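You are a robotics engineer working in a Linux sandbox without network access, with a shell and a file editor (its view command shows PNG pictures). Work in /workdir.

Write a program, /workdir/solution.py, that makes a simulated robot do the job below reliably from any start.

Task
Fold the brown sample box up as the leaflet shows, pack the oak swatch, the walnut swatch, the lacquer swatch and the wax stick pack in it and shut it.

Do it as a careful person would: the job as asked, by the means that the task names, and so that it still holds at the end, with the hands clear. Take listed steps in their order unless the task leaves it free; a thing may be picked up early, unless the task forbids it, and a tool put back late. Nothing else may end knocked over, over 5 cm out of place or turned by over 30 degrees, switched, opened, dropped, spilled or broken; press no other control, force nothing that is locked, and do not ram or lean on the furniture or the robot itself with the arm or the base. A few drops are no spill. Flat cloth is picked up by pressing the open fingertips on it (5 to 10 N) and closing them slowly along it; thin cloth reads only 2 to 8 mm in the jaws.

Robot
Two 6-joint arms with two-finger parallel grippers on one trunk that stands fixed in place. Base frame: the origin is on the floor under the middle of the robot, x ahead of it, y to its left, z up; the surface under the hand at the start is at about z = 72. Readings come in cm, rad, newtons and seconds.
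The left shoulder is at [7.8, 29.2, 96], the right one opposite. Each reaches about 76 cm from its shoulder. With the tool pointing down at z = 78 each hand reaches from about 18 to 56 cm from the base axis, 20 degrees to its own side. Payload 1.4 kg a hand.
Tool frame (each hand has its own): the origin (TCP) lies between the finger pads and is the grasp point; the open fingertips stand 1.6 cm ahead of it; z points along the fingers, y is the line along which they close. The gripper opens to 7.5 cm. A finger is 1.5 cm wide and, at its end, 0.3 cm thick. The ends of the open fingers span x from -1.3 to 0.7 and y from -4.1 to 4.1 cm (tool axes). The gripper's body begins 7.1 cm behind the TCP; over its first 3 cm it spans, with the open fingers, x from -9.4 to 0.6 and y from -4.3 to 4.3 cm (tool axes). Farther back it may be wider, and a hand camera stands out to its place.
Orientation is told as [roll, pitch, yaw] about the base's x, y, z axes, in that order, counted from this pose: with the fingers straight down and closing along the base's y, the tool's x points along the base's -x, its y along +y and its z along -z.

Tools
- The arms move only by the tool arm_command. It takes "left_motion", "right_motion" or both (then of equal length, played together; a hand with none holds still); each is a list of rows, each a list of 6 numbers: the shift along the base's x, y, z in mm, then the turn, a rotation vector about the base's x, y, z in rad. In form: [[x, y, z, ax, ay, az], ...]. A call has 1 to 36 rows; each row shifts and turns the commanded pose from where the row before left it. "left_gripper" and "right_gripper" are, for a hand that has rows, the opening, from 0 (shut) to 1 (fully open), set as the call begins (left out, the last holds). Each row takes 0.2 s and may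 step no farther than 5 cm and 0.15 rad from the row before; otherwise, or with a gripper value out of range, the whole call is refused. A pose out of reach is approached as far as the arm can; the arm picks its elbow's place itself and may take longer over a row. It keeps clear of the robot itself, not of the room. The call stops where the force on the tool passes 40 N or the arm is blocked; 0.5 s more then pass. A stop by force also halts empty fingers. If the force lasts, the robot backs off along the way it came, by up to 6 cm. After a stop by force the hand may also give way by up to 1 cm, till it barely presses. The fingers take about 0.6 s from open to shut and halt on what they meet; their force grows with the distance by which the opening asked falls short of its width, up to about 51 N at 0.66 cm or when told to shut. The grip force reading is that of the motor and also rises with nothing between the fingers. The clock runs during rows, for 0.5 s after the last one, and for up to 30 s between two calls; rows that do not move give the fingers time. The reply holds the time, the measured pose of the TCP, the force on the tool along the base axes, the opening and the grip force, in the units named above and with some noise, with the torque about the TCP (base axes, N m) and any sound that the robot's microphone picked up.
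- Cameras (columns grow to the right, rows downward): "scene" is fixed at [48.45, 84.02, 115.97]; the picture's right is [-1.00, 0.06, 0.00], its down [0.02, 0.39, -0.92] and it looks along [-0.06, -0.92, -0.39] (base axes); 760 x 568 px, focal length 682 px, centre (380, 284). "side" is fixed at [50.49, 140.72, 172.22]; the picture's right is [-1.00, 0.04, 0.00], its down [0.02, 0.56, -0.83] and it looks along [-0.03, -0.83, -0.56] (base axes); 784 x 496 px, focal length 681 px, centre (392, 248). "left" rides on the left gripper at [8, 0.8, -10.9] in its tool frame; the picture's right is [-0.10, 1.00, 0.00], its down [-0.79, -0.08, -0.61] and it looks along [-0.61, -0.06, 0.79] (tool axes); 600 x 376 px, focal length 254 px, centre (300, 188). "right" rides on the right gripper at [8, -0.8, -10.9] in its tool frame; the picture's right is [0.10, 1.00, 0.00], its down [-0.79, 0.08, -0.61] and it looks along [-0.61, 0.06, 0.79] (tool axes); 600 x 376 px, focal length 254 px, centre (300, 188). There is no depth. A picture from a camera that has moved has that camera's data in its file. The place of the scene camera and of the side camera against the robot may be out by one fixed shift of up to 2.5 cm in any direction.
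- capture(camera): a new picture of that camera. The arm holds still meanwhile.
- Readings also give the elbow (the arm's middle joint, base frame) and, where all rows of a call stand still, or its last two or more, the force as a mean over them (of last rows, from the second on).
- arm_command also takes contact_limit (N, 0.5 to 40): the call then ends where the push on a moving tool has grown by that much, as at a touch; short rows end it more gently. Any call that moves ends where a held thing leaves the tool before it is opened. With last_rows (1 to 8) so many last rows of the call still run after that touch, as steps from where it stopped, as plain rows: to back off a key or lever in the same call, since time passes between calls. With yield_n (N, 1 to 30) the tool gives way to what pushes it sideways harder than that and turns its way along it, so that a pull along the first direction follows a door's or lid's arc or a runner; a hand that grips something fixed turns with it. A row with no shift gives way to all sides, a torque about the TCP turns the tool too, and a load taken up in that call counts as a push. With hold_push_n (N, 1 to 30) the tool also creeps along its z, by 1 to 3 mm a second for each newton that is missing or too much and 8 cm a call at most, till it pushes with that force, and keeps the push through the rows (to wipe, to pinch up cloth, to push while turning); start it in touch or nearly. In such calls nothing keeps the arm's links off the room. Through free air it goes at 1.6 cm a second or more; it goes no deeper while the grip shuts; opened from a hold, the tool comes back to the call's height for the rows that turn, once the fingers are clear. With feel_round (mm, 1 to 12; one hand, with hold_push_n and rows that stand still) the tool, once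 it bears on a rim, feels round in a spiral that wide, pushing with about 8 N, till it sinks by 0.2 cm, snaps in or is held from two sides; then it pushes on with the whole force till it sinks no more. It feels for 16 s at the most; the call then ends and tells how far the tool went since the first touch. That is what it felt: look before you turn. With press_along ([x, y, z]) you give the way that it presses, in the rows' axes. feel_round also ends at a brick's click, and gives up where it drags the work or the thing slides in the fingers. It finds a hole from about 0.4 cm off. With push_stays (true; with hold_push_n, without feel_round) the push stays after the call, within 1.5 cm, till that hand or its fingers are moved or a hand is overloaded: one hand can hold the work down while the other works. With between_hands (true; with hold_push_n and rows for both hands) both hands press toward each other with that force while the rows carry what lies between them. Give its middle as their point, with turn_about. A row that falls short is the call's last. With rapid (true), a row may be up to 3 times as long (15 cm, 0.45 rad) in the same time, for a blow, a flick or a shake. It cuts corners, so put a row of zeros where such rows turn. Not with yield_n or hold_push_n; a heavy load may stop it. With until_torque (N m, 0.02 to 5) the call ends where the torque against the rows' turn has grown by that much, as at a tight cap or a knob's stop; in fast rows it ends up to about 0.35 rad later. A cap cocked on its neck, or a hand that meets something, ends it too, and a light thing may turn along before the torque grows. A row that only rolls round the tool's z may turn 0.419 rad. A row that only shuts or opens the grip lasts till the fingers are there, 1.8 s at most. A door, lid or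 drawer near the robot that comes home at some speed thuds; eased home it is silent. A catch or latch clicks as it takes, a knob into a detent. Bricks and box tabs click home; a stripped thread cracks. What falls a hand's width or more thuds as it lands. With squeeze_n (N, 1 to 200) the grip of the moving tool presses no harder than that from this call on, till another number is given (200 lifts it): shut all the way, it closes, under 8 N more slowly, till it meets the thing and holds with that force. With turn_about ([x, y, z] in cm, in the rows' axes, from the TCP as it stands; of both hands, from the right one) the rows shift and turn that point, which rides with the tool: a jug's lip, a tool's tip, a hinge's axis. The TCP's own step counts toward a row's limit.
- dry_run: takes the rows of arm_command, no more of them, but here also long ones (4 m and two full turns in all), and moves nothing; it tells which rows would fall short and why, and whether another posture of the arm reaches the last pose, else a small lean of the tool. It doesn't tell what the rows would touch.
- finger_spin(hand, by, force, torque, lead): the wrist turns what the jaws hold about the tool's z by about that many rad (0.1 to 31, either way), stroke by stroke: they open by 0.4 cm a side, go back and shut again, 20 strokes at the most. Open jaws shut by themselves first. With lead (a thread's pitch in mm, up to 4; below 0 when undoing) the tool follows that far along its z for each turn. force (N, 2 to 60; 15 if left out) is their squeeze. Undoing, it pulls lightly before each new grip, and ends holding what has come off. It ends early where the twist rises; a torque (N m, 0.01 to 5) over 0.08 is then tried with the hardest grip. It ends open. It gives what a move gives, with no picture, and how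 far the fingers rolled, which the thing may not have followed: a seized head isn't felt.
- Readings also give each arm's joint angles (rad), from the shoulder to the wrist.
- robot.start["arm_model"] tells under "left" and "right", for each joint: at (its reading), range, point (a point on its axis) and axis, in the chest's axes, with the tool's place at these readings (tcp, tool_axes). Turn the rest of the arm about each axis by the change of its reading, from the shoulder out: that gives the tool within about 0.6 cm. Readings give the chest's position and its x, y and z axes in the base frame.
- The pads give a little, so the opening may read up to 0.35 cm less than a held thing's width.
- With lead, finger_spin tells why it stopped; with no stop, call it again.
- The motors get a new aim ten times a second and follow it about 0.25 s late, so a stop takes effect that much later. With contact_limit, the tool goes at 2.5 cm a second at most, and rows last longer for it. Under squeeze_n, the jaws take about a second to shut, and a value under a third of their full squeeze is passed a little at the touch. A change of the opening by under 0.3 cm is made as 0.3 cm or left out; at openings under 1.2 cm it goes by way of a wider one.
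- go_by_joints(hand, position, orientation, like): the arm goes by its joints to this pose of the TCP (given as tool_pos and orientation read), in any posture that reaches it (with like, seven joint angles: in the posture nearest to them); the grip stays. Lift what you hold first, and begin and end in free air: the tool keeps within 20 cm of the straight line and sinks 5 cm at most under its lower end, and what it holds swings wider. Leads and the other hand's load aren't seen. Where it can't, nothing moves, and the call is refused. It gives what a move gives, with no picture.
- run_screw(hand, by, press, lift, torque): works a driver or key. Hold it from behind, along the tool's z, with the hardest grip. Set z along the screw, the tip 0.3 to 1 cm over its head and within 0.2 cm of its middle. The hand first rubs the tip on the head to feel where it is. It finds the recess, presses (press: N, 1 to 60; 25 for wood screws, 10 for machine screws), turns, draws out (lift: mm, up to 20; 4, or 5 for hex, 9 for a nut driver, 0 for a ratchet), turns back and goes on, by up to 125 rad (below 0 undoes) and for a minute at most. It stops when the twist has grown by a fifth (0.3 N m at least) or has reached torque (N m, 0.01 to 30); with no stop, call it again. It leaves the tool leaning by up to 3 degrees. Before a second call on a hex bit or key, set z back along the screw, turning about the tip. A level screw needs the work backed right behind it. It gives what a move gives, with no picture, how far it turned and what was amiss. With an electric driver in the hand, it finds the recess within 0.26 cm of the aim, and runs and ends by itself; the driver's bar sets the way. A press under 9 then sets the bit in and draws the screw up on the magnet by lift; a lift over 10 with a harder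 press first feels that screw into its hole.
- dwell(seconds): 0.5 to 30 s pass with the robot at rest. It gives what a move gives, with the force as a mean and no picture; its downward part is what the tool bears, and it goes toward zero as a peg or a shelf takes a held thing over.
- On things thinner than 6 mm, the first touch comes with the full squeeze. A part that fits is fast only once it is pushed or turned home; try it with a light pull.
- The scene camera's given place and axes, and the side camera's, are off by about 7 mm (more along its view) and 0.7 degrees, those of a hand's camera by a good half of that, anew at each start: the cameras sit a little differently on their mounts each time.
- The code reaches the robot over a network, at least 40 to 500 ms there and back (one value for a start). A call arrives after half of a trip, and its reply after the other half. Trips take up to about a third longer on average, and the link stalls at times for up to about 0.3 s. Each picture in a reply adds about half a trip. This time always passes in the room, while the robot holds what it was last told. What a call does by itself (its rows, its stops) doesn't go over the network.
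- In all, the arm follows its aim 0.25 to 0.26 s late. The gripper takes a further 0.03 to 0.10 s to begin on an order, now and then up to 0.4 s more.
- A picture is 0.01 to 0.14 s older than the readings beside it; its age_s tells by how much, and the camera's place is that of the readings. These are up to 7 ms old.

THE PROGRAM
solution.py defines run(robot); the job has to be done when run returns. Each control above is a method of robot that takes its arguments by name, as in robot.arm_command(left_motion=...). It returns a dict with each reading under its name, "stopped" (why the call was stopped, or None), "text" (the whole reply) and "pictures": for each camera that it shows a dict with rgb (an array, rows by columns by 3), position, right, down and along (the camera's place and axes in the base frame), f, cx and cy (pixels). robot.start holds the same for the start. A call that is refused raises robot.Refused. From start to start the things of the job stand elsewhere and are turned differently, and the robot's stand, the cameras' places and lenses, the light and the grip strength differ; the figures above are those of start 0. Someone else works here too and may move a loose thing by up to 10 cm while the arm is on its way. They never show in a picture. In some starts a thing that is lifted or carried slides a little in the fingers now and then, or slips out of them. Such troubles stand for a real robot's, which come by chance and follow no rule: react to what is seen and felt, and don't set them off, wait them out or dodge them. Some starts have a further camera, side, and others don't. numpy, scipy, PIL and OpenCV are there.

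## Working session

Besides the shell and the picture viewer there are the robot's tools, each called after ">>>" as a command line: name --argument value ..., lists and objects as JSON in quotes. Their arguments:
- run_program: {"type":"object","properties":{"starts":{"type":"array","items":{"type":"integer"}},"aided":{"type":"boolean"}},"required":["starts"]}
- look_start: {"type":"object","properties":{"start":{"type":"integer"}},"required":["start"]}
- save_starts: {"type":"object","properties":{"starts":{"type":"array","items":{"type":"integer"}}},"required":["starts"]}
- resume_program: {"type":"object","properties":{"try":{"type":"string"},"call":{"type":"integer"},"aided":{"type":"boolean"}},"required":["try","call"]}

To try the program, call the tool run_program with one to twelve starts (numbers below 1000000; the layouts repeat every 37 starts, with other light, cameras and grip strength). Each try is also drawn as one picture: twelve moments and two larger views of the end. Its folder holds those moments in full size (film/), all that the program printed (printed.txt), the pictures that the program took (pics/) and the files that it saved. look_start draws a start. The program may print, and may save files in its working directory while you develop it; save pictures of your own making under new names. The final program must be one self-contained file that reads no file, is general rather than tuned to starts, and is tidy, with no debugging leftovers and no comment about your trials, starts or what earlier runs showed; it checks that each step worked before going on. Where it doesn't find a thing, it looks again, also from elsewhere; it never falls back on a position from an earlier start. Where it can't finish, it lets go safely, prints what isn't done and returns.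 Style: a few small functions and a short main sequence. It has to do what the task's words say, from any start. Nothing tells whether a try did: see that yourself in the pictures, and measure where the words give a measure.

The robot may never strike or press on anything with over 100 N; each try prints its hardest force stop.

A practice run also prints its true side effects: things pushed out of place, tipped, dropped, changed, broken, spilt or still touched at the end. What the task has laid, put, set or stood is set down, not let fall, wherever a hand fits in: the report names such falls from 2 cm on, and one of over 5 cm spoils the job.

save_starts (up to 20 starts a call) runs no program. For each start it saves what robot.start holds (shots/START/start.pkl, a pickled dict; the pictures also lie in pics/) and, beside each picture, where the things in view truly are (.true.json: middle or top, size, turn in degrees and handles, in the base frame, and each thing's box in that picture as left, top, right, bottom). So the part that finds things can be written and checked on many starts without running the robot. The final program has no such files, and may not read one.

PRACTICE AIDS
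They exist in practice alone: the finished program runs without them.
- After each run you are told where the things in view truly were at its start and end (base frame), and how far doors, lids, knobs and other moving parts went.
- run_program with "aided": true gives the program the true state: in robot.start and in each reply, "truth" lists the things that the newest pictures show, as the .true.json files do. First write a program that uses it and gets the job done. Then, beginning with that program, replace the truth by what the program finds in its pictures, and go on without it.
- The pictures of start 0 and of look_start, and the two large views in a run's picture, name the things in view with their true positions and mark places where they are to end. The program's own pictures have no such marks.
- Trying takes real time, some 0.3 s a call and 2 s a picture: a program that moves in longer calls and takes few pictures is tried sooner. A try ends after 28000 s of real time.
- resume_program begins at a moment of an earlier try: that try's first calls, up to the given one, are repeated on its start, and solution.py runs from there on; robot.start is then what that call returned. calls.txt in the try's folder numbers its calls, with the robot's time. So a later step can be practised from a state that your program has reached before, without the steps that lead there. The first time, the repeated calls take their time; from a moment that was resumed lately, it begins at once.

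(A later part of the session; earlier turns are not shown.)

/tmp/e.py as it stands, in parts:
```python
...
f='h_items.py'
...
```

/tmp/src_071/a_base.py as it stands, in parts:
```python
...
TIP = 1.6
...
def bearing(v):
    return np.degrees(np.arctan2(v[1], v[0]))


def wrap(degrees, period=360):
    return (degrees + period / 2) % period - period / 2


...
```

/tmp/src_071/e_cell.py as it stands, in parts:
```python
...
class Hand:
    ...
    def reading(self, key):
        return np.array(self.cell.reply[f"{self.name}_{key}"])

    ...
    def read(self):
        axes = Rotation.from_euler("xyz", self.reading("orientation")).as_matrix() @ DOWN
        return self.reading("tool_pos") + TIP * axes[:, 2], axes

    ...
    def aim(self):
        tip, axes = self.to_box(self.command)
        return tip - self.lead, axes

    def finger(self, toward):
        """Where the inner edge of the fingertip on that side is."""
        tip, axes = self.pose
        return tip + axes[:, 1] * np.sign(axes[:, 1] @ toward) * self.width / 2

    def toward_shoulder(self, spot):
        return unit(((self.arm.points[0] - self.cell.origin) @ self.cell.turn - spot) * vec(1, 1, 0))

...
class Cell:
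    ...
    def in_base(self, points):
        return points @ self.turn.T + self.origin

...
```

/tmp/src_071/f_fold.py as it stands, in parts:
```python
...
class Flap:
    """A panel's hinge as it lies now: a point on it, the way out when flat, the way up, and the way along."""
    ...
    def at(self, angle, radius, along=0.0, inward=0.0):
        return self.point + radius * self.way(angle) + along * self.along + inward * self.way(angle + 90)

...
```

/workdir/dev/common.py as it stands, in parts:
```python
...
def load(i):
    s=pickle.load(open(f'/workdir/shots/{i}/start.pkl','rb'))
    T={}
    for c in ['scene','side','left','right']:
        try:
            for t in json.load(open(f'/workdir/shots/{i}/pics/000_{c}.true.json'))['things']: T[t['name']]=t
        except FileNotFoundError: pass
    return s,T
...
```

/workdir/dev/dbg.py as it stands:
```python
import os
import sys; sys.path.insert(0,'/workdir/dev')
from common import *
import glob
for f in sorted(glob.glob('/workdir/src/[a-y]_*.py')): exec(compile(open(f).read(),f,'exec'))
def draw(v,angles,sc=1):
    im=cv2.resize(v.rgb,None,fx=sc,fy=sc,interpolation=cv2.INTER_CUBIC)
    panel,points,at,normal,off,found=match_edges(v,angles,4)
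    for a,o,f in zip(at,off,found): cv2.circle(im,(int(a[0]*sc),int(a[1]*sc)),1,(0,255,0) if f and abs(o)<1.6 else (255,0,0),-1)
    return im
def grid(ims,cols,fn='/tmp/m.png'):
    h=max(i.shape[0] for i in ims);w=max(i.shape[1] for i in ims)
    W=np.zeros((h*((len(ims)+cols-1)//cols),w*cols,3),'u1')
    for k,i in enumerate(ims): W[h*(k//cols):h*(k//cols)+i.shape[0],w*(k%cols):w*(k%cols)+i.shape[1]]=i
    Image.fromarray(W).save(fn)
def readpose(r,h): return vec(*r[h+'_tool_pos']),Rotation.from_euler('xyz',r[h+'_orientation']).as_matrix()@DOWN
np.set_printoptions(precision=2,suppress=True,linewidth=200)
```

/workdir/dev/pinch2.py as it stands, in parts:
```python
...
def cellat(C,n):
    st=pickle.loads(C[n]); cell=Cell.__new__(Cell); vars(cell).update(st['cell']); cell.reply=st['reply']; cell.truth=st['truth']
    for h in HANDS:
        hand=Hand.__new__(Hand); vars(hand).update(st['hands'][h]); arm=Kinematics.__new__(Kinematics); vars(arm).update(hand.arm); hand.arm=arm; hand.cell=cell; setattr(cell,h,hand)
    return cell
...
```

```bash
cd /workdir; cat > dev/pinch3.py <<'E'
import sys,pickle
exec(open('/workdir/dev/pinch2.py').read().split("if __name__")[0])
rows=[]
for d in sorted(sum([glob.glob('/workdir/runs/'+r+'*') for r in sys.argv[1:]],[])):
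    C=pickle.load(open(d+'/cps.pkl','rb')); L=open(d+'/log.txt').read()
    for m in re.finditer(r'--- pinch (\w+) (\w+) (\S+) (\S+).*\n(?:(?!---).*\n)*?  shut (\d+).*\n(?:(?!---).*\n)*?  rolled (\d+) (.*)\n',L):
        name,h,n=m[1],m[2],int(m[5]); o=''
        for k in (n-1,n):
            c=cellat(C,k); hand=getattr(c,h); f=Flap(c.angles,name); tip,ax=hand.pose
            lean=np.degrees(np.arcsin(ax[:,2]@f.out))
            o+=' | l%5.1f in%5.1f out%5.1f z%4.1f'%(lean,(hand.finger(-f.out)-f.at(0,f.length))@f.out,(hand.finger(f.out)-f.at(0,f.length))@f.out,tip[2])
        a=re.search(r'\w+=(\d+)',m[7]); sh=hand.toward_shoulder(tip); dist=np.linalg.norm((c.in_base(tip)-hand.arm.points[0])[:2])
        rows.append('%s %s%2s %s %s d%2.0f sh%4.0f now%2.0f'%(name,h[0],m[4],d.split('/')[-1][1:3],d[-2:],dist,wrap(bearing(sh)-bearing(-f.out)),c.truth.get(name,{}).get('now',-1))+o+' g%2.0f -> %s'%(hand.reading('grasp_force'),a[1] if a else 0))
print(*sorted(rows),sep='\n')
E
python3 dev/pinch3.py 071 | awk '{k=$1 $4 $5; c[k]++; if (c[k]<=3) print}' | cut -c1-120
```

```text
inner l 1 71 10 d47 sh -87 now-0 | l -2.3 in -6.6 out  0.9 z-0.7 | l -2.5 in -6.5 out  0.1 z-0.6 g17 -> 6
inner l 1 71 10 d47 sh -88 now 4 | l -2.2 in -6.5 out  1.0 z-0.7 | l -2.7 in -6.5 out  0.0 z-0.7 g19 -> 42
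inner l 1 71 14 d47 sh -89 now 4 | l -2.1 in -6.7 out  0.8 z-0.4 | l -2.5 in -6.3 out  0.1 z-0.4 g19 -> 46
inner l 1 71 14 d47 sh -89 now-0 | l -2.2 in -6.8 out  0.7 z-0.5 | l -2.5 in -6.6 out  0.2 z-0.5 g20 -> 4
inner l 1 71 17 d44 sh -80 now 0 | l -2.0 in -6.6 out  0.8 z-0.1 | l -2.2 in -6.4 out  0.3 z-0.1 g20 -> 43
inner l 1 71 22 d40 sh -99 now 7 | l -1.6 in -6.4 out  1.1 z-0.4 | l -1.8 in -6.4 out  0.2 z-0.5 g17 -> 48
inner l 1 71 22 d41 sh -98 now-0 | l -1.6 in -6.5 out  1.0 z-0.4 | l -1.9 in -6.4 out  0.3 z-0.5 g18 -> 8
inner l 1 71 26 d45 sh -81 now-0 | l -1.7 in -6.5 out  0.9 z-0.2 | l -2.0 in -6.4 out  0.2 z-0.2 g20 -> 41
inner l 1 71 34 d47 sh -79 now-0 | l -2.0 in -6.6 out  0.9 z-0.4 | l -2.3 in -6.4 out  0.3 z-0.4 g21 -> 6
inner l 1 71 34 d47 sh -80 now 6 | l -2.0 in -6.6 out  0.9 z-0.5 | l -2.2 in -6.3 out  0.3 z-0.4 g18 -> 45
inner l 1 71 t0 d47 sh -88 now 2 | l -1.7 in -6.8 out  0.7 z-0.7 | l -2.0 in -6.4 out  0.1 z-0.7 g19 -> 43
inner l 1 71 t0 d47 sh -89 now-0 | l -1.8 in -6.7 out  0.7 z-0.7 | l -2.1 in -6.4 out  0.0 z-0.7 g18 -> 2
inner l 1 71 t0 d47 sh -89 now-0 | l -1.8 in -6.8 out  0.7 z-0.6 | l -2.1 in -6.4 out  0.1 z-0.7 g18 -> 0
inner l 1 71 t3 d43 sh -84 now 0 | l -2.3 in -6.5 out  1.0 z-0.3 | l -2.6 in -6.4 out  0.2 z-0.2 g16 -> 44
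inner l 1 71 t4 d41 sh -98 now 0 | l -1.6 in -6.4 out  1.0 z 0.0 | l -1.8 in -6.2 out  0.3 z 0.0 g20 -> 44
inner l 1 71 t6 d46 sh -81 now-0 | l -1.8 in -6.8 out  0.7 z-0.5 | l -2.0 in -6.6 out  0.2 z-0.5 g17 -> 42
sideL l-1 71 10 d46 sh -88 now 0 | l -1.9 in -6.6 out  0.9 z-0.4 | l -2.5 in -6.6 out -0.1 z-0.5 g20 -> 8
sideL l-1 71 10 d46 sh -89 now 9 | l -2.1 in -6.7 out  0.8 z-0.5 | l -2.8 in -6.7 out -0.1 z-0.6 g20 -> 42
sideL l-1 71 14 d42 sh-105 now 0 | l -2.0 in -6.5 out  1.0 z-0.4 | l -2.4 in -6.3 out  0.2 z-0.5 g20 -> 11
sideL l-1 71 14 d42 sh-105 now11 | l -2.3 in -6.7 out  0.7 z-0.4 | l -2.6 in -6.4 out  0.1 z-0.4 g19 -> 53
sideL l-1 71 17 d45 sh -77 now 0 | l -2.2 in -6.7 out  0.8 z-0.1 | l -2.5 in -6.4 out  0.3 z-0.1 g20 -> 17
sideL l-1 71 17 d45 sh -77 now17 | l -2.1 in -6.5 out  0.9 z-0.1 | l -2.4 in -6.2 out  0.1 z-0.1 g19 -> 18
sideL l-1 71 22 d45 sh -83 now 1 | l -2.2 in -6.5 out  1.0 z-0.4 | l -2.5 in -6.4 out  0.1 z-0.4 g18 -> 44
sideL l-1 71 26 d42 sh -90 now 0 | l -1.7 in -6.5 out  1.0 z-0.2 | l -2.0 in -6.3 out  0.4 z-0.2 g19 -> 43
sideL l-1 71 29 d37 sh-100 now12 | l -3.4 in -6.5 out  0.8 z-0.3 | l -2.5 in -4.5 out  0.6 z-0.4 g13 -> 53
sideL l-1 71 29 d38 sh -95 now 1 | l -2.5 in -6.5 out  0.9 z-0.3 | l -0.3 in -3.7 out  0.6 z-0.5 g 7 -> 0
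sideL l-1 71 29 d40 sh-101 now12 | l -2.4 in -6.5 out  0.9 z-0.4 | l -2.7 in -5.4 out  0.5 z-0.3 g14 -> 54
sideL l-1 71 29 d41 sh -93 now-0 | l -2.9 in -6.5 out  0.9 z-0.5 | l -0.2 in -3.9 out  0.5 z-0.6 g 9 -> 4
sideL l-1 71 29 d41 sh -93 now17 | l -2.4 in -6.5 out  0.9 z-0.5 | l -2.8 in -4.8 out  0.7 z-0.5 g15 -> 59
sideL l-1 71 29 d41 sh -95 now 1 | l -2.6 in -6.4 out  0.9 z-0.5 | l -0.1 in -3.4 out  0.7 z-0.6 g12 -> 0
sideL l-1 71 29 d42 sh -80 now11 | l -2.1 in -6.5 out  0.9 z-0.4 | l -2.6 in -5.0 out  0.5 z-0.4 g13 -> 51
sideL l-1 71 29 d42 sh -81 now21 | l -2.0 in -6.4 out  1.0 z-0.4 | l -2.5 in -4.8 out  0.4 z-0.4 g12 -> 64
sideL l-1 71 29 d42 sh -82 now19 | l -2.0 in -6.4 out  0.9 z-0.5 | l -2.5 in -4.7 out  0.4 z-0.4 g12 -> 60
sideL l-1 71 29 d44 sh -96 now 0 | l -1.8 in -6.6 out  0.9 z-0.6 | l -2.0 in -6.5 out  0.0 z-0.6 g19 -> 17
sideL l-1 71 29 d45 sh -79 now 2 | l -2.8 in -6.5 out  0.9 z-0.4 | l  0.0 in -3.3 out  0.6 z-0.6 g 1 -> 2
sideL l-1 71 29 d46 sh -85 now13 | l -2.1 in -6.4 out  1.0 z-0.6 | l -2.8 in -5.0 out  0.5 z-0.5 g15 -> 54
sideL l-1 71 34 d46 sh -76 now19 | l -2.0 in -6.6 out  0.9 z-0.4 | l -2.3 in -6.5 out -0.1 z-0.4 g20 -> 63
sideL l-1 71 34 d47 sh -74 now 1 | l -1.9 in -6.6 out  0.8 z-0.4 | l -2.2 in -6.3 out  0.2 z-0.4 g20 -> 19
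sideL l-1 71 t0 d49 sh -81 now-0 | l -2.3 in -6.9 out  0.6 z-0.6 | l -2.6 in -6.6 out -0.3 z-0.6 g20 -> 15
sideL l-1 71 t0 d49 sh -82 now16 | l -1.8 in -6.8 out  0.7 z-0.6 | l -1.9 in -5.9 out -0.3 z-0.5 g13 -> 51
sideL l-1 71 t4 d40 sh -95 now 1 | l -2.1 in -6.5 out  0.9 z 0.0 | l -2.3 in -6.3 out  0.3 z-0.0 g19 -> 49
sideL l-1 71 t6 d44 sh -96 now 0 | l -2.2 in -6.5 out  0.9 z-0.5 | l -2.4 in -6.3 out  0.1 z-0.5 g17 -> 43
sideL r 1 71 t3 d41 sh  53 now 0 | l -2.2 in -6.6 out  0.9 z-0.5 | l -2.5 in -6.6 out  0.2 z-0.5 g16 -> 52
sideR r 1 71 34 d33 sh 154 now21 | l -1.4 in -5.8 out  1.6 z-0.3 | l -0.6 in -4.5 out  0.8 z-0.5 g13 -> 65
sideR r 1 71 t4 d32 sh 147 now 0 | l -0.7 in -5.7 out  1.7 z-0.4 | l -0.6 in -5.4 out  1.1 z-0.5 g20 -> 47
sideR r-1 71 10 d25 sh 141 now 0 | l -1.2 in -6.2 out  1.2 z-0.2 | l -1.3 in -5.8 out  0.7 z-0.2 g20 -> 34
sideR r-1 71 14 d25 sh 137 now 1 | l -1.2 in -6.2 out  1.3 z-0.2 | l -1.5 in -6.1 out  0.6 z-0.1 g22 -> 42
sideR r-1 71 17 d27 sh 152 now 0 | l -1.3 in -6.0 out  1.4 z-0.2 | l -1.2 in -5.5 out  0.7 z-0.3 g19 -> 18
sideR r-1 71 22 d26 sh 174 now 7 | l -1.6 in -5.9 out  1.5 z-0.4 | l -0.8 in -5.2 out  0.8 z-0.5 g18 -> 50
sideR r-1 71 22 d26 sh-179 now-0 | l -0.8 in -5.8 out  1.6 z-0.4 | l -0.8 in -5.3 out  0.9 z-0.5 g17 -> 7
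sideR r-1 71 26 d26 sh-176 now 0 | l -1.1 in -5.7 out  1.7 z-0.3 | l -0.7 in -5.0 out  1.2 z-0.4 g20 -> 43
sideR r-1 71 29 d35 sh 106 now 0 | l -1.7 in -6.5 out  0.9 z-0.3 | l -1.9 in -6.3 out  0.5 z-0.3 g20 -> 43
sideR r-1 71 34 d34 sh 146 now-0 | l -1.2 in -6.1 out  1.4 z-0.3 | l -1.5 in -5.9 out  0.7 z-0.3 g21 -> 22
sideR r-1 71 t0 d23 sh 154 now 0 | l -1.4 in -6.1 out  1.3 z-0.1 | l -1.6 in -5.8 out  0.9 z-0.2 g18 -> 45
sideR r-1 71 t3 d26 sh-169 now 0 | l -1.0 in -5.9 out  1.5 z-0.4 | l -0.7 in -5.4 out  1.1 z-0.5 g17 -> 50
sideR r-1 71 t6 d33 sh 117 now 0 | l -1.2 in -6.3 out  1.2 z-0.2 | l -1.5 in -6.0 out  0.2 z-0.2 g17 -> 46
tuck r 1 71 10 d39 sh  66 now 1 | l -0.0 in -6.6 out  0.9 z-0.4 | l -0.8 in -6.6 out -0.1 z-0.4 g20 -> 46
tuck r 1 71 14 d41 sh  61 now 0 | l -0.3 in -6.7 out  0.7 z-0.2 | l -0.8 in -6.7 out -0.2 z-0.3 g22 -> 0
tuck r 1 71 14 d41 sh  61 now 1 | l -0.4 in -6.5 out  1.0 z-0.3 | l -1.0 in -6.6 out -0.1 z-0.3 g21 -> 12
tuck r 1 71 14 d41 sh  62 now 0 | l -0.4 in -6.7 out  0.8 z-0.2 | l -1.0 in -6.7 out -0.1 z-0.3 g21 -> 0
tuck r 1 71 17 d41 sh  62 now 1 | l -1.8 in -6.6 out  0.9 z-0.3 | l -2.0 in -6.3 out  0.3 z-0.3 g20 -> 49
tuck r 1 71 22 d41 sh  63 now 1 | l  0.0 in -6.2 out  1.3 z-0.5 | l -0.2 in -6.2 out  0.4 z-0.5 g18 -> 49
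tuck r 1 71 26 d40 sh  62 now 2 | l -1.4 in -6.4 out  1.0 z-0.4 | l -1.6 in -6.2 out  0.4 z-0.4 g18 -> 49
tuck r 1 71 34 d42 sh  61 now 2 | l -0.2 in -6.4 out  1.0 z-0.3 | l -0.8 in -6.4 out -0.1 z-0.3 g20 -> 45
tuck r 1 71 t0 d41 sh  64 now 0 | l -1.0 in -6.6 out  0.8 z-0.2 | l -1.3 in -6.6 out -0.1 z-0.2 g19 -> 0
tuck r 1 71 t0 d41 sh  64 now 0 | l -1.0 in -6.7 out  0.8 z-0.2 | l -1.3 in -6.7 out -0.1 z-0.2 g20 -> 0
tuck r 1 71 t0 d41 sh  64 now 1 | l -0.6 in -6.5 out  0.9 z-0.2 | l -0.9 in -6.5 out -0.1 z-0.2 g20 -> 0
tuck r 1 71 t3 d41 sh  66 now 1 | l -0.9 in -6.4 out  1.1 z-0.4 | l -1.1 in -6.4 out  0.1 z-0.5 g17 -> 54
tuck r 1 71 t4 d40 sh  66 now 0 | l  0.5 in -6.5 out  1.0 z-0.3 | l -0.1 in -6.5 out -0.0 z-0.3 g19 -> 0
tuck r 1 71 t4 d40 sh  66 now 1 | l  0.4 in -6.5 out  1.0 z-0.3 | l -0.1 in -6.5 out  0.0 z-0.3 g20 -> 0
tuck r 1 71 t4 d40 sh  66 now 1 | l  0.5 in -6.5 out  1.0 z-0.3 | l  0.1 in -6.5 out  0.1 z-0.3 g20 -> 0
tuck r 1 71 t6 d41 sh  61 now 1 | l -1.3 in -6.3 out  1.1 z-0.3 | l -1.8 in -5.9 out  0.2 z-0.3 g14 -> 55
wingL r 1 71 10 d34 sh  18 now 2 | l -1.1 in -6.6 out  0.9 z-0.2 | l -1.6 in -6.6 out -0.1 z-0.3 g20 -> 22
wingL r 1 71 14 d30 sh  34 now 0 | l -0.8 in -6.6 out  0.9 z-0.2 | l -1.2 in -6.6 out -0.1 z-0.2 g20 -> 20
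wingL r 1 71 14 d30 sh  34 now 1 | l -0.3 in -6.7 out  0.8 z-0.2 | l -0.3 in -6.7 out -0.2 z-0.2 g21 -> 0
wingL r 1 71 17 d31 sh  12 now 2 | l -1.1 in -6.6 out  0.9 z-0.2 | l -1.5 in -6.6 out -0.1 z-0.2 g20 -> 20
wingL r 1 71 22 d32 sh  23 now 8 | l -0.3 in -6.4 out  1.1 z-0.4 | l -0.7 in -6.4 out -0.1 z-0.4 g18 -> 62
wingL r 1 71 22 d34 sh   7 now 0 | l -1.0 in -6.7 out  0.7 z-0.4 | l -0.9 in -6.7 out -0.1 z-0.3 g17 -> 0
wingL r 1 71 22 d34 sh   7 now 0 | l -1.0 in -6.7 out  0.8 z-0.4 | l -1.1 in -6.7 out -0.1 z-0.4 g17 -> 0
wingL r 1 71 26 d31 sh  32 now13 | l -1.9 in -6.5 out  0.9 z-0.2 | l -2.0 in -6.2 out  0.3 z-0.2 g19 -> 52
wingL r 1 71 26 d32 sh  11 now 0 | l -1.5 in -6.5 out  1.0 z-0.2 | l -2.1 in -6.5 out -0.1 z-0.2 g19 -> 15
wingL r 1 71 26 d33 sh  10 now 0 | l -1.5 in -6.4 out  1.1 z-0.2 | l -1.6 in -6.3 out  0.1 z-0.2 g20 -> 0
wingL r 1 71 34 d34 sh  16 now 1 | l -1.2 in -6.5 out  1.0 z-0.1 | l -1.7 in -6.5 out -0.0 z-0.1 g21 -> 6
wingL r 1 71 34 d34 sh  17 now 8 | l -1.2 in -6.4 out  1.1 z-0.1 | l -1.6 in -6.4 out -0.1 z-0.1 g18 -> 22
wingL r 1 71 t0 d30 sh  31 now 2 | l -0.9 in -6.7 out  0.8 z-0.2 | l -1.3 in -6.7 out  0.0 z-0.2 g19 -> 23
wingL r 1 71 t3 d35 sh  13 now 0 | l -0.7 in -6.4 out  1.1 z-0.3 | l -1.4 in -6.5 out -0.1 z-0.4 g16 -> 0
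wingL r 1 71 t3 d35 sh  13 now 0 | l -0.8 in -6.4 out  1.1 z-0.4 | l -1.1 in -6.4 out -0.1 z-0.4 g17 -> 0
wingL r 1 71 t3 d35 sh  13 now 0 | l -0.8 in -6.5 out  1.0 z-0.3 | l -1.6 in -6.5 out -0.2 z-0.4 g17 -> 0
wingL r 1 71 t4 d30 sh  26 now 1 | l  0.2 in -6.7 out  0.8 z-0.3 | l -0.1 in -6.7 out -0.0 z-0.3 g18 -> 0
wingL r 1 71 t4 d30 sh  28 now 1 | l  0.3 in -6.5 out  1.0 z-0.2 | l  0.2 in -6.5 out -0.0 z-0.2 g20 -> 0
wingL r 1 71 t4 d30 sh  29 now 1 | l  0.3 in -6.6 out  0.9 z-0.2 | l -0.1 in -6.5 out  0.0 z-0.2 g20 -> 0
wingL r 1 71 t6 d29 sh  29 now 0 | l -5.9 in -6.6 out  0.7 z 0.2 | l -2.8 in -4.3 out  0.5 z-0.1 g 2 -> 2
wingL r 1 71 t6 d29 sh  30 now 2 | l -5.5 in -6.4 out  1.0 z 0.1 | l -2.4 in -4.0 out  0.6 z-0.2 g 5 -> 2
wingL r 1 71 t6 d30 sh  29 now12 | l -5.5 in -6.4 out  1.0 z 0.1 | l -3.0 in -4.4 out  0.7 z-0.1 g 6 -> 42
wingR r 1 71 10 d25 sh 165 now 1 | l -4.1 in -5.8 out  1.6 z-0.2 | l -1.3 in -3.3 out  1.3 z-0.5 g19 -> 44
wingR r 1 71 10 d26 sh 165 now17 | l -4.0 in -5.9 out  1.5 z-0.2 | l -1.4 in -3.3 out  1.3 z-0.5 g 9 -> 63
wingR r 1 71 14 d28 sh 154 now 1 | l -4.0 in -5.8 out  1.6 z-0.1 | l -1.7 in -3.6 out  1.2 z-0.3 g13 -> 42
wingR r 1 71 14 d28 sh 154 now17 | l -4.0 in -6.2 out  1.1 z 0.1 | l -2.2 in -4.1 out  0.8 z-0.1 g13 -> 62
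wingR r 1 71 17 d28 sh 157 now 1 | l -1.6 in -5.8 out  1.6 z-0.4 | l -0.7 in -4.6 out  1.0 z-0.5 g18 -> 45
wingR r 1 71 22 d28 sh 168 now 1 | l -4.0 in -6.3 out  1.1 z-0.1 | l -0.8 in -3.7 out  1.0 z-0.5 g 2 -> 44
wingR r 1 71 26 d28 sh 159 now 2 | l -0.6 in -5.8 out  1.6 z-0.3 | l  0.1 in -4.6 out  1.1 z-0.6 g19 -> 44
wingR r 1 71 34 d29 sh 156 now 2 | l -4.4 in -6.0 out  1.3 z-0.1 | l -1.4 in -3.5 out  1.2 z-0.4 g18 -> 44
wingR r 1 71 34 d29 sh 156 now18 | l -3.9 in -6.2 out  1.2 z 0.0 | l -1.8 in -3.9 out  0.8 z-0.2 g11 -> 63
wingR r 1 71 t0 d28 sh 160 now 0 | l -3.3 in -6.0 out  1.4 z-0.2 | l -1.0 in -3.9 out  1.0 z-0.2 g19 -> 44
wingR r 1 71 t0 d29 sh 159 now19 | l -3.6 in -6.1 out  1.3 z-0.1 | l -1.4 in -3.8 out  0.9 z-0.1 g12 -> 64
wingR r 1 71 t3 d28 sh 161 now 0 | l -4.0 in -6.2 out  1.2 z-0.1 | l -1.2 in -3.9 out  0.9 z-0.4 g13 -> 4
wingR r 1 71 t3 d28 sh 161 now 4 | l -3.8 in -6.2 out  1.2 z-0.2 | l -0.8 in -3.4 out  0.8 z-0.5 g 8 -> 45
wingR r 1 71 t4 d27 sh 163 now 1 | l -4.8 in -6.1 out  1.3 z 0.0 | l -1.5 in -3.3 out  1.0 z-0.3 g13 -> 44
wingR r 1 71 t4 d28 sh 163 now18 | l -4.4 in -6.0 out  1.4 z-0.1 | l -2.0 in -3.7 out  0.8 z-0.1 g16 -> 63
wingR r 1 71 t6 d29 sh 156 now 1 | l -1.2 in -6.0 out  1.4 z-0.3 | l -0.5 in -5.5 out  1.1 z-0.4 g17 -> 56
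```

```bash
cd /workdir; cat > dev/pinch4.py <<'E'
import sys,pickle
exec(open('/workdir/dev/pinch2.py').read().split("if __name__")[0])
rows=[]
for d in sorted(sum([glob.glob('/workdir/runs/'+r+'*') for r in sys.argv[1:]],[])):
    C=pickle.load(open(d+'/cps.pkl','rb')); L=open(d+'/log.txt').read()
    for m in re.finditer(r'--- pinch (\w+) (\w+) (\S+) (\S+).*\n(?:(?!---).*\n)*?  shut (\d+).*\n(?:(?!---).*\n)*?  rolled (\d+) (.*)\n',L):
        name,h,n=m[1],m[2],int(m[5]); o=''
        for k in (n-2,n-1,n):
            c=cellat(C,k); hand=getattr(c,h); f=Flap(c.angles,name); tip,ax=hand.pose
            lean=np.degrees(np.arcsin(ax[:,2]@f.out)); cl=np.degrees(np.arcsin(hand.aim[1][:,2]@f.out)); F=hand.force
            tq=(hand.reading('wrist_torque')@c.turn+np.cross(-TIP*ax[:,2]/100,F))@np.cross(Z,f.out)
            o+=' |l%4.1f'%lean if k==n-2 else ' |l%4.1f c%4.1f Fz%3.0f Fo%3.0f sh%4.1f w%.1f'%(lean,cl,F[2],F@f.out,tq/max(F[2],1)*200/hand.width,hand.width)
        a=re.search(r'\w+=(\d+)',m[7]); sh=hand.toward_shoulder(tip); dist=np.linalg.norm((c.in_base(tip)-hand.arm.points[0])[:2])
        if c.truth.get(name,{}).get('now',0)<5: rows.append('%s %s %s'%(name,h[0],d[-2:])+o+' g%2.0f > %s'%(hand.reading('grasp_force'),a[1] if a else 0))
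print(*sorted(rows),sep='\n')
E
python3 dev/pinch4.py 071 | awk '{k=$1 $2 $3; c[k]++; if (c[k]<=1 || $3=="29" && c[k]<4) print}' | cut -c1-130
```

```text
inner l 10 |l-3.2 |l-2.2 c 5.5 Fz 25 Fo -2 sh 1.0 w7.5 |l-2.7 c 5.0 Fz 25 Fo -1 sh 1.0 w6.5 g19 > 42
inner l 14 |l-3.4 |l-2.1 c 3.2 Fz 26 Fo -2 sh 0.5 w7.5 |l-2.5 c 2.7 Fz 25 Fo -1 sh 0.8 w6.4 g19 > 46
inner l 17 |l-3.9 |l-2.0 c 2.8 Fz 28 Fo -3 sh 0.4 w7.5 |l-2.2 c 2.3 Fz 27 Fo -1 sh 0.7 w6.7 g20 > 43
inner l 22 |l-3.5 |l-1.6 c 6.9 Fz 27 Fo -2 sh 1.0 w7.5 |l-1.9 c 6.5 Fz 26 Fo -0 sh 0.8 w6.7 g18 > 8
inner l 26 |l-3.5 |l-1.7 c 2.3 Fz 27 Fo  1 sh 0.7 w7.5 |l-2.0 c 1.8 Fz 27 Fo -0 sh 0.8 w6.5 g20 > 41
inner l 34 |l-3.6 |l-2.0 c 1.8 Fz 28 Fo -2 sh 0.5 w7.5 |l-2.3 c 1.3 Fz 27 Fo -0 sh 0.9 w6.7 g21 > 6
inner l t0 |l-3.1 |l-1.7 c 3.9 Fz 25 Fo -3 sh 0.5 w7.5 |l-2.0 c 3.4 Fz 25 Fo -2 sh 0.7 w6.5 g19 > 43
inner l t3 |l-3.4 |l-2.3 c 3.2 Fz 26 Fo -0 sh 1.0 w7.5 |l-2.6 c 2.8 Fz 25 Fo -1 sh 1.0 w6.6 g16 > 44
inner l t4 |l-3.4 |l-1.6 c 4.4 Fz 29 Fo -1 sh 0.5 w7.4 |l-1.8 c 3.9 Fz 28 Fo -0 sh 0.7 w6.5 g20 > 44
inner l t6 |l-3.7 |l-1.8 c 2.4 Fz 26 Fo -5 sh 0.0 w7.5 |l-2.0 c 1.9 Fz 27 Fo -1 sh 0.8 w6.7 g17 > 42
sideL l 10 |l-3.3 |l-1.9 c 5.4 Fz 25 Fo -1 sh 1.0 w7.5 |l-2.5 c 5.0 Fz 26 Fo -0 sh 1.0 w6.5 g20 > 8
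sideL l 14 |l-3.2 |l-2.0 c 6.9 Fz 26 Fo -1 sh 1.0 w7.5 |l-2.4 c 6.5 Fz 27 Fo -1 sh 0.9 w6.5 g20 > 11
sideL l 17 |l-3.6 |l-2.2 c 2.2 Fz 29 Fo -0 sh 0.8 w7.5 |l-2.5 c 1.7 Fz 28 Fo -1 sh 0.8 w6.7 g20 > 17
sideL l 22 |l-3.3 |l-2.2 c 3.7 Fz 27 Fo -0 sh 1.0 w7.5 |l-2.5 c 3.3 Fz 27 Fo  0 sh 0.9 w6.6 g18 > 44
sideL l 26 |l-3.1 |l-1.7 c 3.9 Fz 30 Fo -0 sh 0.8 w7.5 |l-2.0 c 3.5 Fz 29 Fo  1 sh 0.9 w6.6 g19 > 43
sideL l 29 |l-3.2 |l-1.8 c 7.4 Fz 27 Fo -1 sh 1.0 w7.5 |l-2.0 c 6.9 Fz 25 Fo -1 sh 1.1 w6.5 g19 > 17
sideL l 29 |l-7.0 |l-2.5 c 7.2 Fz 25 Fo -8 sh-1.0 w7.4 |l-0.3 c 6.7 Fz 24 Fo -2 sh-0.1 w4.3 g 7 > 0
sideL l 29 |l-7.0 |l-2.6 c 7.5 Fz 26 Fo -7 sh-1.0 w7.4 |l-0.1 c 7.1 Fz 24 Fo -2 sh 0.2 w4.2 g12 > 0
sideL l 34 |l-3.2 |l-1.9 c 0.9 Fz 26 Fo -3 sh 0.6 w7.5 |l-2.2 c 0.5 Fz 27 Fo -1 sh 1.0 w6.6 g20 > 19
sideL l t0 |l-3.2 |l-2.3 c 1.7 Fz 25 Fo -0 sh 1.1 w7.5 |l-2.6 c 1.2 Fz 26 Fo  0 sh 0.9 w6.4 g20 > 15
sideL l t4 |l-3.4 |l-2.1 c 4.0 Fz 30 Fo -2 sh 0.7 w7.4 |l-2.3 c 3.5 Fz 30 Fo  1 sh 0.9 w6.6 g19 > 49
sideL l t6 |l-3.5 |l-2.2 c 5.5 Fz 28 Fo -1 sh 1.0 w7.5 |l-2.4 c 5.0 Fz 28 Fo -0 sh 1.0 w6.5 g17 > 43
sideL r t3 |l-3.7 |l-2.2 c-3.1 Fz 26 Fo -1 sh 1.0 w7.5 |l-2.5 c-3.6 Fz 26 Fo  1 sh 1.1 w6.8 g16 > 52
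sideR r 10 |l-3.9 |l-1.2 c10.6 Fz 29 Fo -4 sh-0.0 w7.4 |l-1.3 c10.1 Fz 27 Fo  1 sh 1.0 w6.5 g20 > 34
sideR r 14 |l-3.5 |l-1.2 c 8.0 Fz 30 Fo -3 sh-0.2 w7.4 |l-1.5 c 7.5 Fz 29 Fo  0 sh 0.8 w6.7 g22 > 42
sideR r 17 |l-3.6 |l-1.3 c11.8 Fz 28 Fo -7 sh-1.0 w7.4 |l-1.2 c11.3 Fz 29 Fo -0 sh 0.7 w6.2 g19 > 18
sideR r 22 |l-3.8 |l-0.8 c14.9 Fz 20 Fo -8 sh-1.1 w7.4 |l-0.8 c14.8 Fz 23 Fo -3 sh 0.5 w6.2 g17 > 7
sideR r 26 |l-3.5 |l-1.1 c15.0 Fz 25 Fo -7 sh-1.0 w7.4 |l-0.7 c14.6 Fz 26 Fo -0 sh 1.1 w6.2 g20 > 43
sideR r 29 |l-3.9 |l-1.7 c 6.2 Fz 25 Fo -2 sh 0.5 w7.4 |l-1.9 c 5.8 Fz 26 Fo -1 sh 0.8 w6.8 g20 > 43
sideR r 34 |l-3.3 |l-1.2 c11.4 Fz 28 Fo  0 sh 1.0 w7.5 |l-1.5 c10.8 Fz 28 Fo -1 sh 0.8 w6.6 g21 > 22
sideR r t0 |l-3.6 |l-1.4 c 9.9 Fz 28 Fo -1 sh 0.4 w7.4 |l-1.6 c 9.3 Fz 29 Fo  1 sh 0.9 w6.7 g18 > 45
sideR r t3 |l-3.8 |l-1.0 c14.8 Fz 23 Fo -6 sh-1.0 w7.4 |l-0.7 c14.8 Fz 22 Fo -1 sh 0.8 w6.5 g17 > 50
sideR r t4 |l-3.8 |l-0.7 c13.2 Fz 25 Fo -3 sh-0.1 w7.4 |l-0.6 c13.1 Fz 27 Fo  1 sh 1.1 w6.6 g20 > 47
sideR r t6 |l-3.5 |l-1.2 c 8.1 Fz 28 Fo -1 sh 0.8 w7.5 |l-1.5 c 7.6 Fz 25 Fo  0 sh 1.1 w6.2 g17 > 46
tuck r 10 |l-0.5 |l-0.0 c 0.1 Fz 28 Fo -3 sh 1.1 w7.5 |l-0.8 c-0.4 Fz 28 Fo -0 sh 1.1 w6.5 g20 > 46
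tuck r 14 |l-0.4 |l-0.2 c-0.8 Fz 29 Fo  1 sh 1.1 w7.5 |l-0.6 c-1.3 Fz 29 Fo -0 sh 1.1 w6.5 g21 > 0
tuck r 17 |l-3.3 |l-1.8 c-1.9 Fz 26 Fo -1 sh 0.3 w7.5 |l-2.0 c-2.4 Fz 26 Fo  1 sh 1.1 w6.6 g20 > 49
tuck r 22 |l-1.2 |l 0.0 c 0.7 Fz 23 Fo -1 sh 1.1 w7.5 |l-0.2 c 0.2 Fz 24 Fo -0 sh 1.1 w6.6 g18 > 49
tuck r 26 |l-3.7 |l-1.4 c 0.1 Fz 27 Fo -3 sh 0.4 w7.4 |l-1.6 c-0.4 Fz 27 Fo  1 sh 1.0 w6.7 g18 > 49
tuck r 34 |l-0.6 |l-0.2 c-1.1 Fz 28 Fo -0 sh 1.0 w7.4 |l-0.8 c-1.6 Fz 26 Fo -1 sh 1.1 w6.3 g20 > 45
tuck r t0 |l-1.0 |l-0.7 c 0.6 Fz 28 Fo -1 sh 1.0 w7.5 |l-1.2 c 0.1 Fz 28 Fo  0 sh 1.1 w6.6 g20 > 52
tuck r t3 |l-1.2 |l-0.9 c-0.6 Fz 23 Fo -1 sh 1.2 w7.5 |l-1.1 c-1.1 Fz 24 Fo -0 sh 1.1 w6.5 g17 > 54
tuck r t4 |l-0.1 |l 0.4 c 1.6 Fz 30 Fo  0 sh 1.0 w7.5 |l 0.4 c 1.1 Fz 28 Fo -1 sh 1.1 w6.6 g20 > 0
tuck r t6 |l-3.7 |l-1.3 c-0.1 Fz 26 Fo -4 sh-0.0 w7.4 |l-1.8 c-0.7 Fz 25 Fo -3 sh 0.3 w6.1 g14 > 55
wingL r 10 |l-1.1 |l-1.1 c-2.6 Fz 26 Fo  0 sh 1.1 w7.5 |l-1.6 c-3.1 Fz 26 Fo  0 sh 1.1 w6.5 g20 > 22
wingL r 14 |l-0.4 |l-0.3 c 0.3 Fz 30 Fo  0 sh 1.1 w7.5 |l-0.3 c-0.3 Fz 29 Fo -0 sh 1.1 w6.5 g21 > 0
wingL r 17 |l-1.2 |l-1.1 c-2.5 Fz 28 Fo  1 sh 1.1 w7.5 |l-1.5 c-3.0 Fz 27 Fo -1 sh 1.1 w6.5 g20 > 20
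wingL r 22 |l-0.7 |l-1.0 c-5.1 Fz 23 Fo  1 sh 1.1 w7.5 |l-1.0 c-5.7 Fz 23 Fo  2 sh 1.2 w6.2 g17 > 0
wingL r 26 |l-1.4 |l-1.4 c-3.2 Fz 25 Fo  0 sh 1.1 w7.5 |l-1.4 c-3.8 Fz 25 Fo -1 sh 1.2 w6.3 g19 > 0
wingL r 34 |l-1.4 |l-1.2 c-1.7 Fz 29 Fo -0 sh 1.1 w7.5 |l-1.7 c-2.2 Fz 28 Fo -1 sh 1.0 w6.5 g21 > 6
wingL r t0 |l-1.1 |l-0.9 c 0.5 Fz 32 Fo -1 sh 1.0 w7.5 |l-1.3 c-0.0 Fz 28 Fo -1 sh 1.1 w6.7 g19 > 23
wingL r t3 |l-0.7 |l-0.9 c-5.1 Fz 23 Fo  1 sh 1.2 w7.5 |l-1.2 c-5.7 Fz 23 Fo -2 sh 1.0 w6.4 g17 > 0
wingL r t4 |l 0.0 |l 0.3 c 0.6 Fz 29 Fo -3 sh 1.1 w7.5 |l 0.2 c-0.0 Fz 30 Fo -2 sh 1.0 w6.5 g20 > 0
wingL r t6 |l-6.9 |l-5.5 c 0.8 Fz 25 Fo -5 sh-1.1 w7.4 |l-2.4 c 0.2 Fz 20 Fo -2 sh 0.2 w4.7 g 5 > 2
wingR r 10 |l-6.9 |l-4.1 c14.2 Fz 26 Fo -5 sh-1.0 w7.4 |l-1.3 c14.1 Fz 28 Fo  0 sh 0.7 w4.6 g19 > 44
wingR r 14 |l-6.3 |l-4.0 c12.6 Fz 25 Fo -5 sh-0.9 w7.4 |l-1.7 c12.2 Fz 26 Fo -1 sh 0.6 w4.8 g13 > 42
wingR r 17 |l-4.1 |l-1.6 c12.8 Fz 23 Fo -6 sh-1.0 w7.4 |l-0.7 c12.6 Fz 24 Fo -2 sh 0.7 w5.6 g18 > 45
wingR r 22 |l-6.0 |l-4.0 c15.3 Fz 10 Fo -7 sh-1.0 w7.5 |l-0.8 c15.3 Fz 11 Fo -4 sh 0.8 w4.7 g 2 > 44
wingR r 26 |l-3.6 |l-0.6 c13.8 Fz 22 Fo -7 sh-1.1 w7.4 |l 0.1 c13.7 Fz 24 Fo -0 sh 0.8 w5.8 g19 > 44
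wingR r 34 |l-6.1 |l-4.4 c12.7 Fz 24 Fo -5 sh-0.9 w7.4 |l-1.4 c12.6 Fz 26 Fo  1 sh 0.8 w4.7 g18 > 44
wingR r t0 |l-5.7 |l-3.3 c13.9 Fz 24 Fo -5 sh-1.0 w7.4 |l-1.0 c13.4 Fz 25 Fo -0 sh 0.8 w4.9 g19 > 44
wingR r t3 |l-5.9 |l-3.8 c14.2 Fz 15 Fo -6 sh-1.0 w7.4 |l-0.8 c14.1 Fz 18 Fo -1 sh 1.0 w4.3 g 8 > 45
wingR r t4 |l-6.7 |l-4.8 c14.4 Fz 23 Fo -5 sh-0.9 w7.4 |l-1.5 c13.8 Fz 24 Fo -1 sh 0.6 w4.3 g13 > 44
wingR r t6 |l-3.0 |l-1.2 c13.4 Fz 24 Fo -5 sh-1.0 w7.4 |l-0.5 c13.2 Fz 25 Fo -1 sh 1.0 w6.6 g17 > 56
```

```bash
cd /workdir; W=120 dev/part 071_start29 120 215 | sed 's/off \[[^ ]* \[[^ ]*//'; W=150 dev/part 071_start34 7 45
```

```text
look 121 r 0.76  boxerr [-0.1,0.1] -0.0 sideR 98/93 fearR 1/-29 bearR -27/-30
--- arrange plan_pinch (37, -9) -120
--- steer sideR right 11 3 0 -1 to (37, -9) -120 room 1.72
look 123 r 0.75  boxerr [-0.1,0.1] 0.0 fearR 1/-29 bearR -29/-30 sideR 93/93
  around 128 r tip [8.5,3.3,3.3] w 2.98 g 0 F [0,0,0] sideR=93 boxerr [-0.1,0.1] 0.0
  gripped 129 r tip [8.5,3.3,3.3] w 0.2 g 51 F [0,-1,1] sideR=93 boxerr [-0.1,0.2] -1.0
  steered 131 r tip [8.5,3.3,3.6] w 0.2 g 51 F [-1,2,-1] sideR=93 boxerr [0.0,1.2] -4.7 tilt 1
look 134 r 0.74  boxerr [0.3,0.3] 0.3 fearR 1/-29
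--- pinch sideL left -5 -1 10
look 137 l 0.94  boxerr [-0.8,-0.4] 0.1 fearR -28/-29
  felt 143 1.0 -0.13 [-0.54,-1.84,3.2]
  shut 145 l tip [-10.1,-5.3,-0.6] w 6.52 g 19 F [1,2,25]  boxerr [-1.0,-0.3] 0.1
STOP 146 stopped in row 12 (left hand): the force on the tool passed its limit at 48 N (the readings are from after the 
  rolled 146 l tip [-9.0,-4.2,1.6] w 4.06 g 0 F [-1,2,3] sideL=17 boxerr [-0.7,-0.0] 0.1
  held 147 l tip [-8.4,-4.2,1.3] w 4.08 g 0 F [-1,0,0] sideL=17 boxerr [-0.4,0.2] 0.1
look 150 l 0.95  boxerr [-0.6,0.7] 0.1 fearR -28/-29 sideL 20/17
--- roll sideL 146.47 left -2 -30 -1
look 152 l 0.79  boxerr [-0.3,0.7] 1.8 sideL 16/13
  felt 159 1.0 0.1 [-0.08,-2.06,4.6]
  around 160 l tip [-11.8,-1.9,1.6] w 3.08 g 0 F [-2,0,3] sideL=6 boxerr [-1.0,0.6] 2.8 tilt 7
  gripped 161 l tip [-12.1,-2.3,0.6] w 0.0 g 39 F [1,-1,2] sideL=8 boxerr [-0.7,0.7] 2.8 tilt 3
  roll failed
look 164 l 0.84  boxerr [-0.7,1.0] 0.8 sideL 4/13
--- arrange plan_pinch (37, -9) -130
--- steer sideR right 11 3 0 -1 to (37, -9) -130 room 0.7
look 167 r 0.86  boxerr [-0.3,0.4] -0.0 sideL 10/13 sideR 92/92
  around 170 r tip [8.6,2.9,3.0] w 3.0 g 0 F [-1,1,1] sideR=92 boxerr [-0.3,0.4] -0.0
  gripped 171 r tip [8.6,2.8,3.0] w 0.22 g 51 F [-1,0,0] sideR=92 boxerr [-0.3,0.5] -0.0
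  steered 173 r tip [8.7,2.8,3.0] w 0.2 g 51 F [0,1,0] sideR=92 boxerr [-0.4,1.1] -4.6
look 176 r 0.77  boxerr [-0.2,0.3] -0.3
--- pinch sideL left -5 -1 10
look 179 l 0.88  boxerr [-0.6,-0.2] -0.6
  felt 187 1.0 -0.19 [-0.09,-0.78,2.8]
  shut 189 l tip [-11.1,-5.0,-0.5] w 5.42 g 15 F [0,3,23] sideL=13 boxerr [-1.3,-0.7] 0.4
  rolled 190 l tip [-9.7,-5.0,0.5] w 4.22 g 19 F [-4,0,22] sideL=54 boxerr [-1.1,-0.7] 1.4
  held 191 l tip [-9.7,-5.0,0.5] w 4.2 g 18 F [-3,1,22] sideL=54 boxerr [-1.0,-0.7] 1.4
look 194 l 0.86  boxerr [-0.4,-0.3] 0.0 sideL 29/29
--- roll sideL 151.12 left -5 -15 -1
look 196 l 0.81  boxerr [-0.2,-0.1] 0.7 sideL 30/29
  felt 203 0.55 0.18 [0.28,-1.22,3.2]
  around 204 l tip [-10.7,-5.1,1.1] w 2.88 g 0 F [-2,0,2] sideL=15 boxerr [-0.6,-0.8] 1.7 tilt 15
  gripped 205 l tip [-11.1,-5.3,0.6] w 0.0 g 39 F [1,0,2] sideL=14 boxerr [0.3,-0.4] 3.7 tilt 8
  roll failed
look 208 l 0.8  boxerr [-0.3,0.1] 0.6 sideL 22/23
--- roll sideL 150.83 left -5 -15 -1
look 210 l 0.74  boxerr [-0.5,0.1] 1.1 sideL 24/23
located 9 5 [45.04,-13.19] -132.45 boxerr [-0.5,-0.2] 0.4  TRUE
items True oak [58.9,12.3] wal [73.0,20.5] lac [65.1,-4.7] wax [71.5,5.5]
--- pinch sideR right 2 -1 10
look 12 r 0.94 off [0.0,-0.1,0.1] [1.1,-1.4,-4.3] boxerr [-0.3,-0.1] 0.5
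  felt 16 0.55 -0.04 [0.91,-0.25,4.6]
  shut 18 r tip [10.7,1.8,-0.3] w 6.6 g 21 F [-1,-1,28]  boxerr [-0.1,-0.0] 0.5
STOP 19 stopped in row 10 (right hand): the force on the tool passed its limit at 76 N (the readings are from after the stop); the commanded pose is n
  rolled 19 r tip [10.9,1.5,3.0] w 4.4 g 0 F [-1,1,0] sideR=22 boxerr [-0.5,-0.1] 0.5
  held 20 r tip [10.1,1.9,2.4] w 0.0 g 0 F [1,0,1] sideR=20 boxerr [-0.3,-0.1] 0.5
TXT 21 right hand out of reach, approached as far as the arm can: row 1 (row 1: joint 4 at its end (1 is at the shoulder); short by 1.6 cm and 0.07 ra
!!! FAILED 21 fold_flap sideR (2, -2, 5, -5) 85 92 a pose was out of reach
resync right [1.76,1.35,-1.42]
located 33 5 [46.69,-12.05] -133.51 boxerr [-0.0,-0.3] -0.5 sideR=16 TRUE sideR=20
items True oak [59.0,12.4] wal [73.1,20.4] lac [65.4,-4.3] wax [71.6,5.5]
--- pinch sideR right -2 1 10
look 36 r 0.88 off [-0.0,-0.2,0.1] [1.1,-0.5,-4.3] boxerr [0.2,-0.2] -0.4 sideR 22/20
  felt 40 0.55 0.02 [-0.39,-1.48,5.3]
  shut 42 r tip [11.5,-2.6,-0.5] w 5.33 g 13 F [1,0,25] sideR=21 boxerr [0.6,-0.2] 0.6
  rolled 43 r tip [9.9,-2.3,1.6] w 4.03 g 19 F [2,2,28] sideR=65 boxerr [0.3,-0.2] -0.4
  held 44 r tip [9.9,-2.4,1.6] w 4.0 g 17 F [1,0,28] sideR=65 boxerr [0.3,-0.2] -0.4
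```

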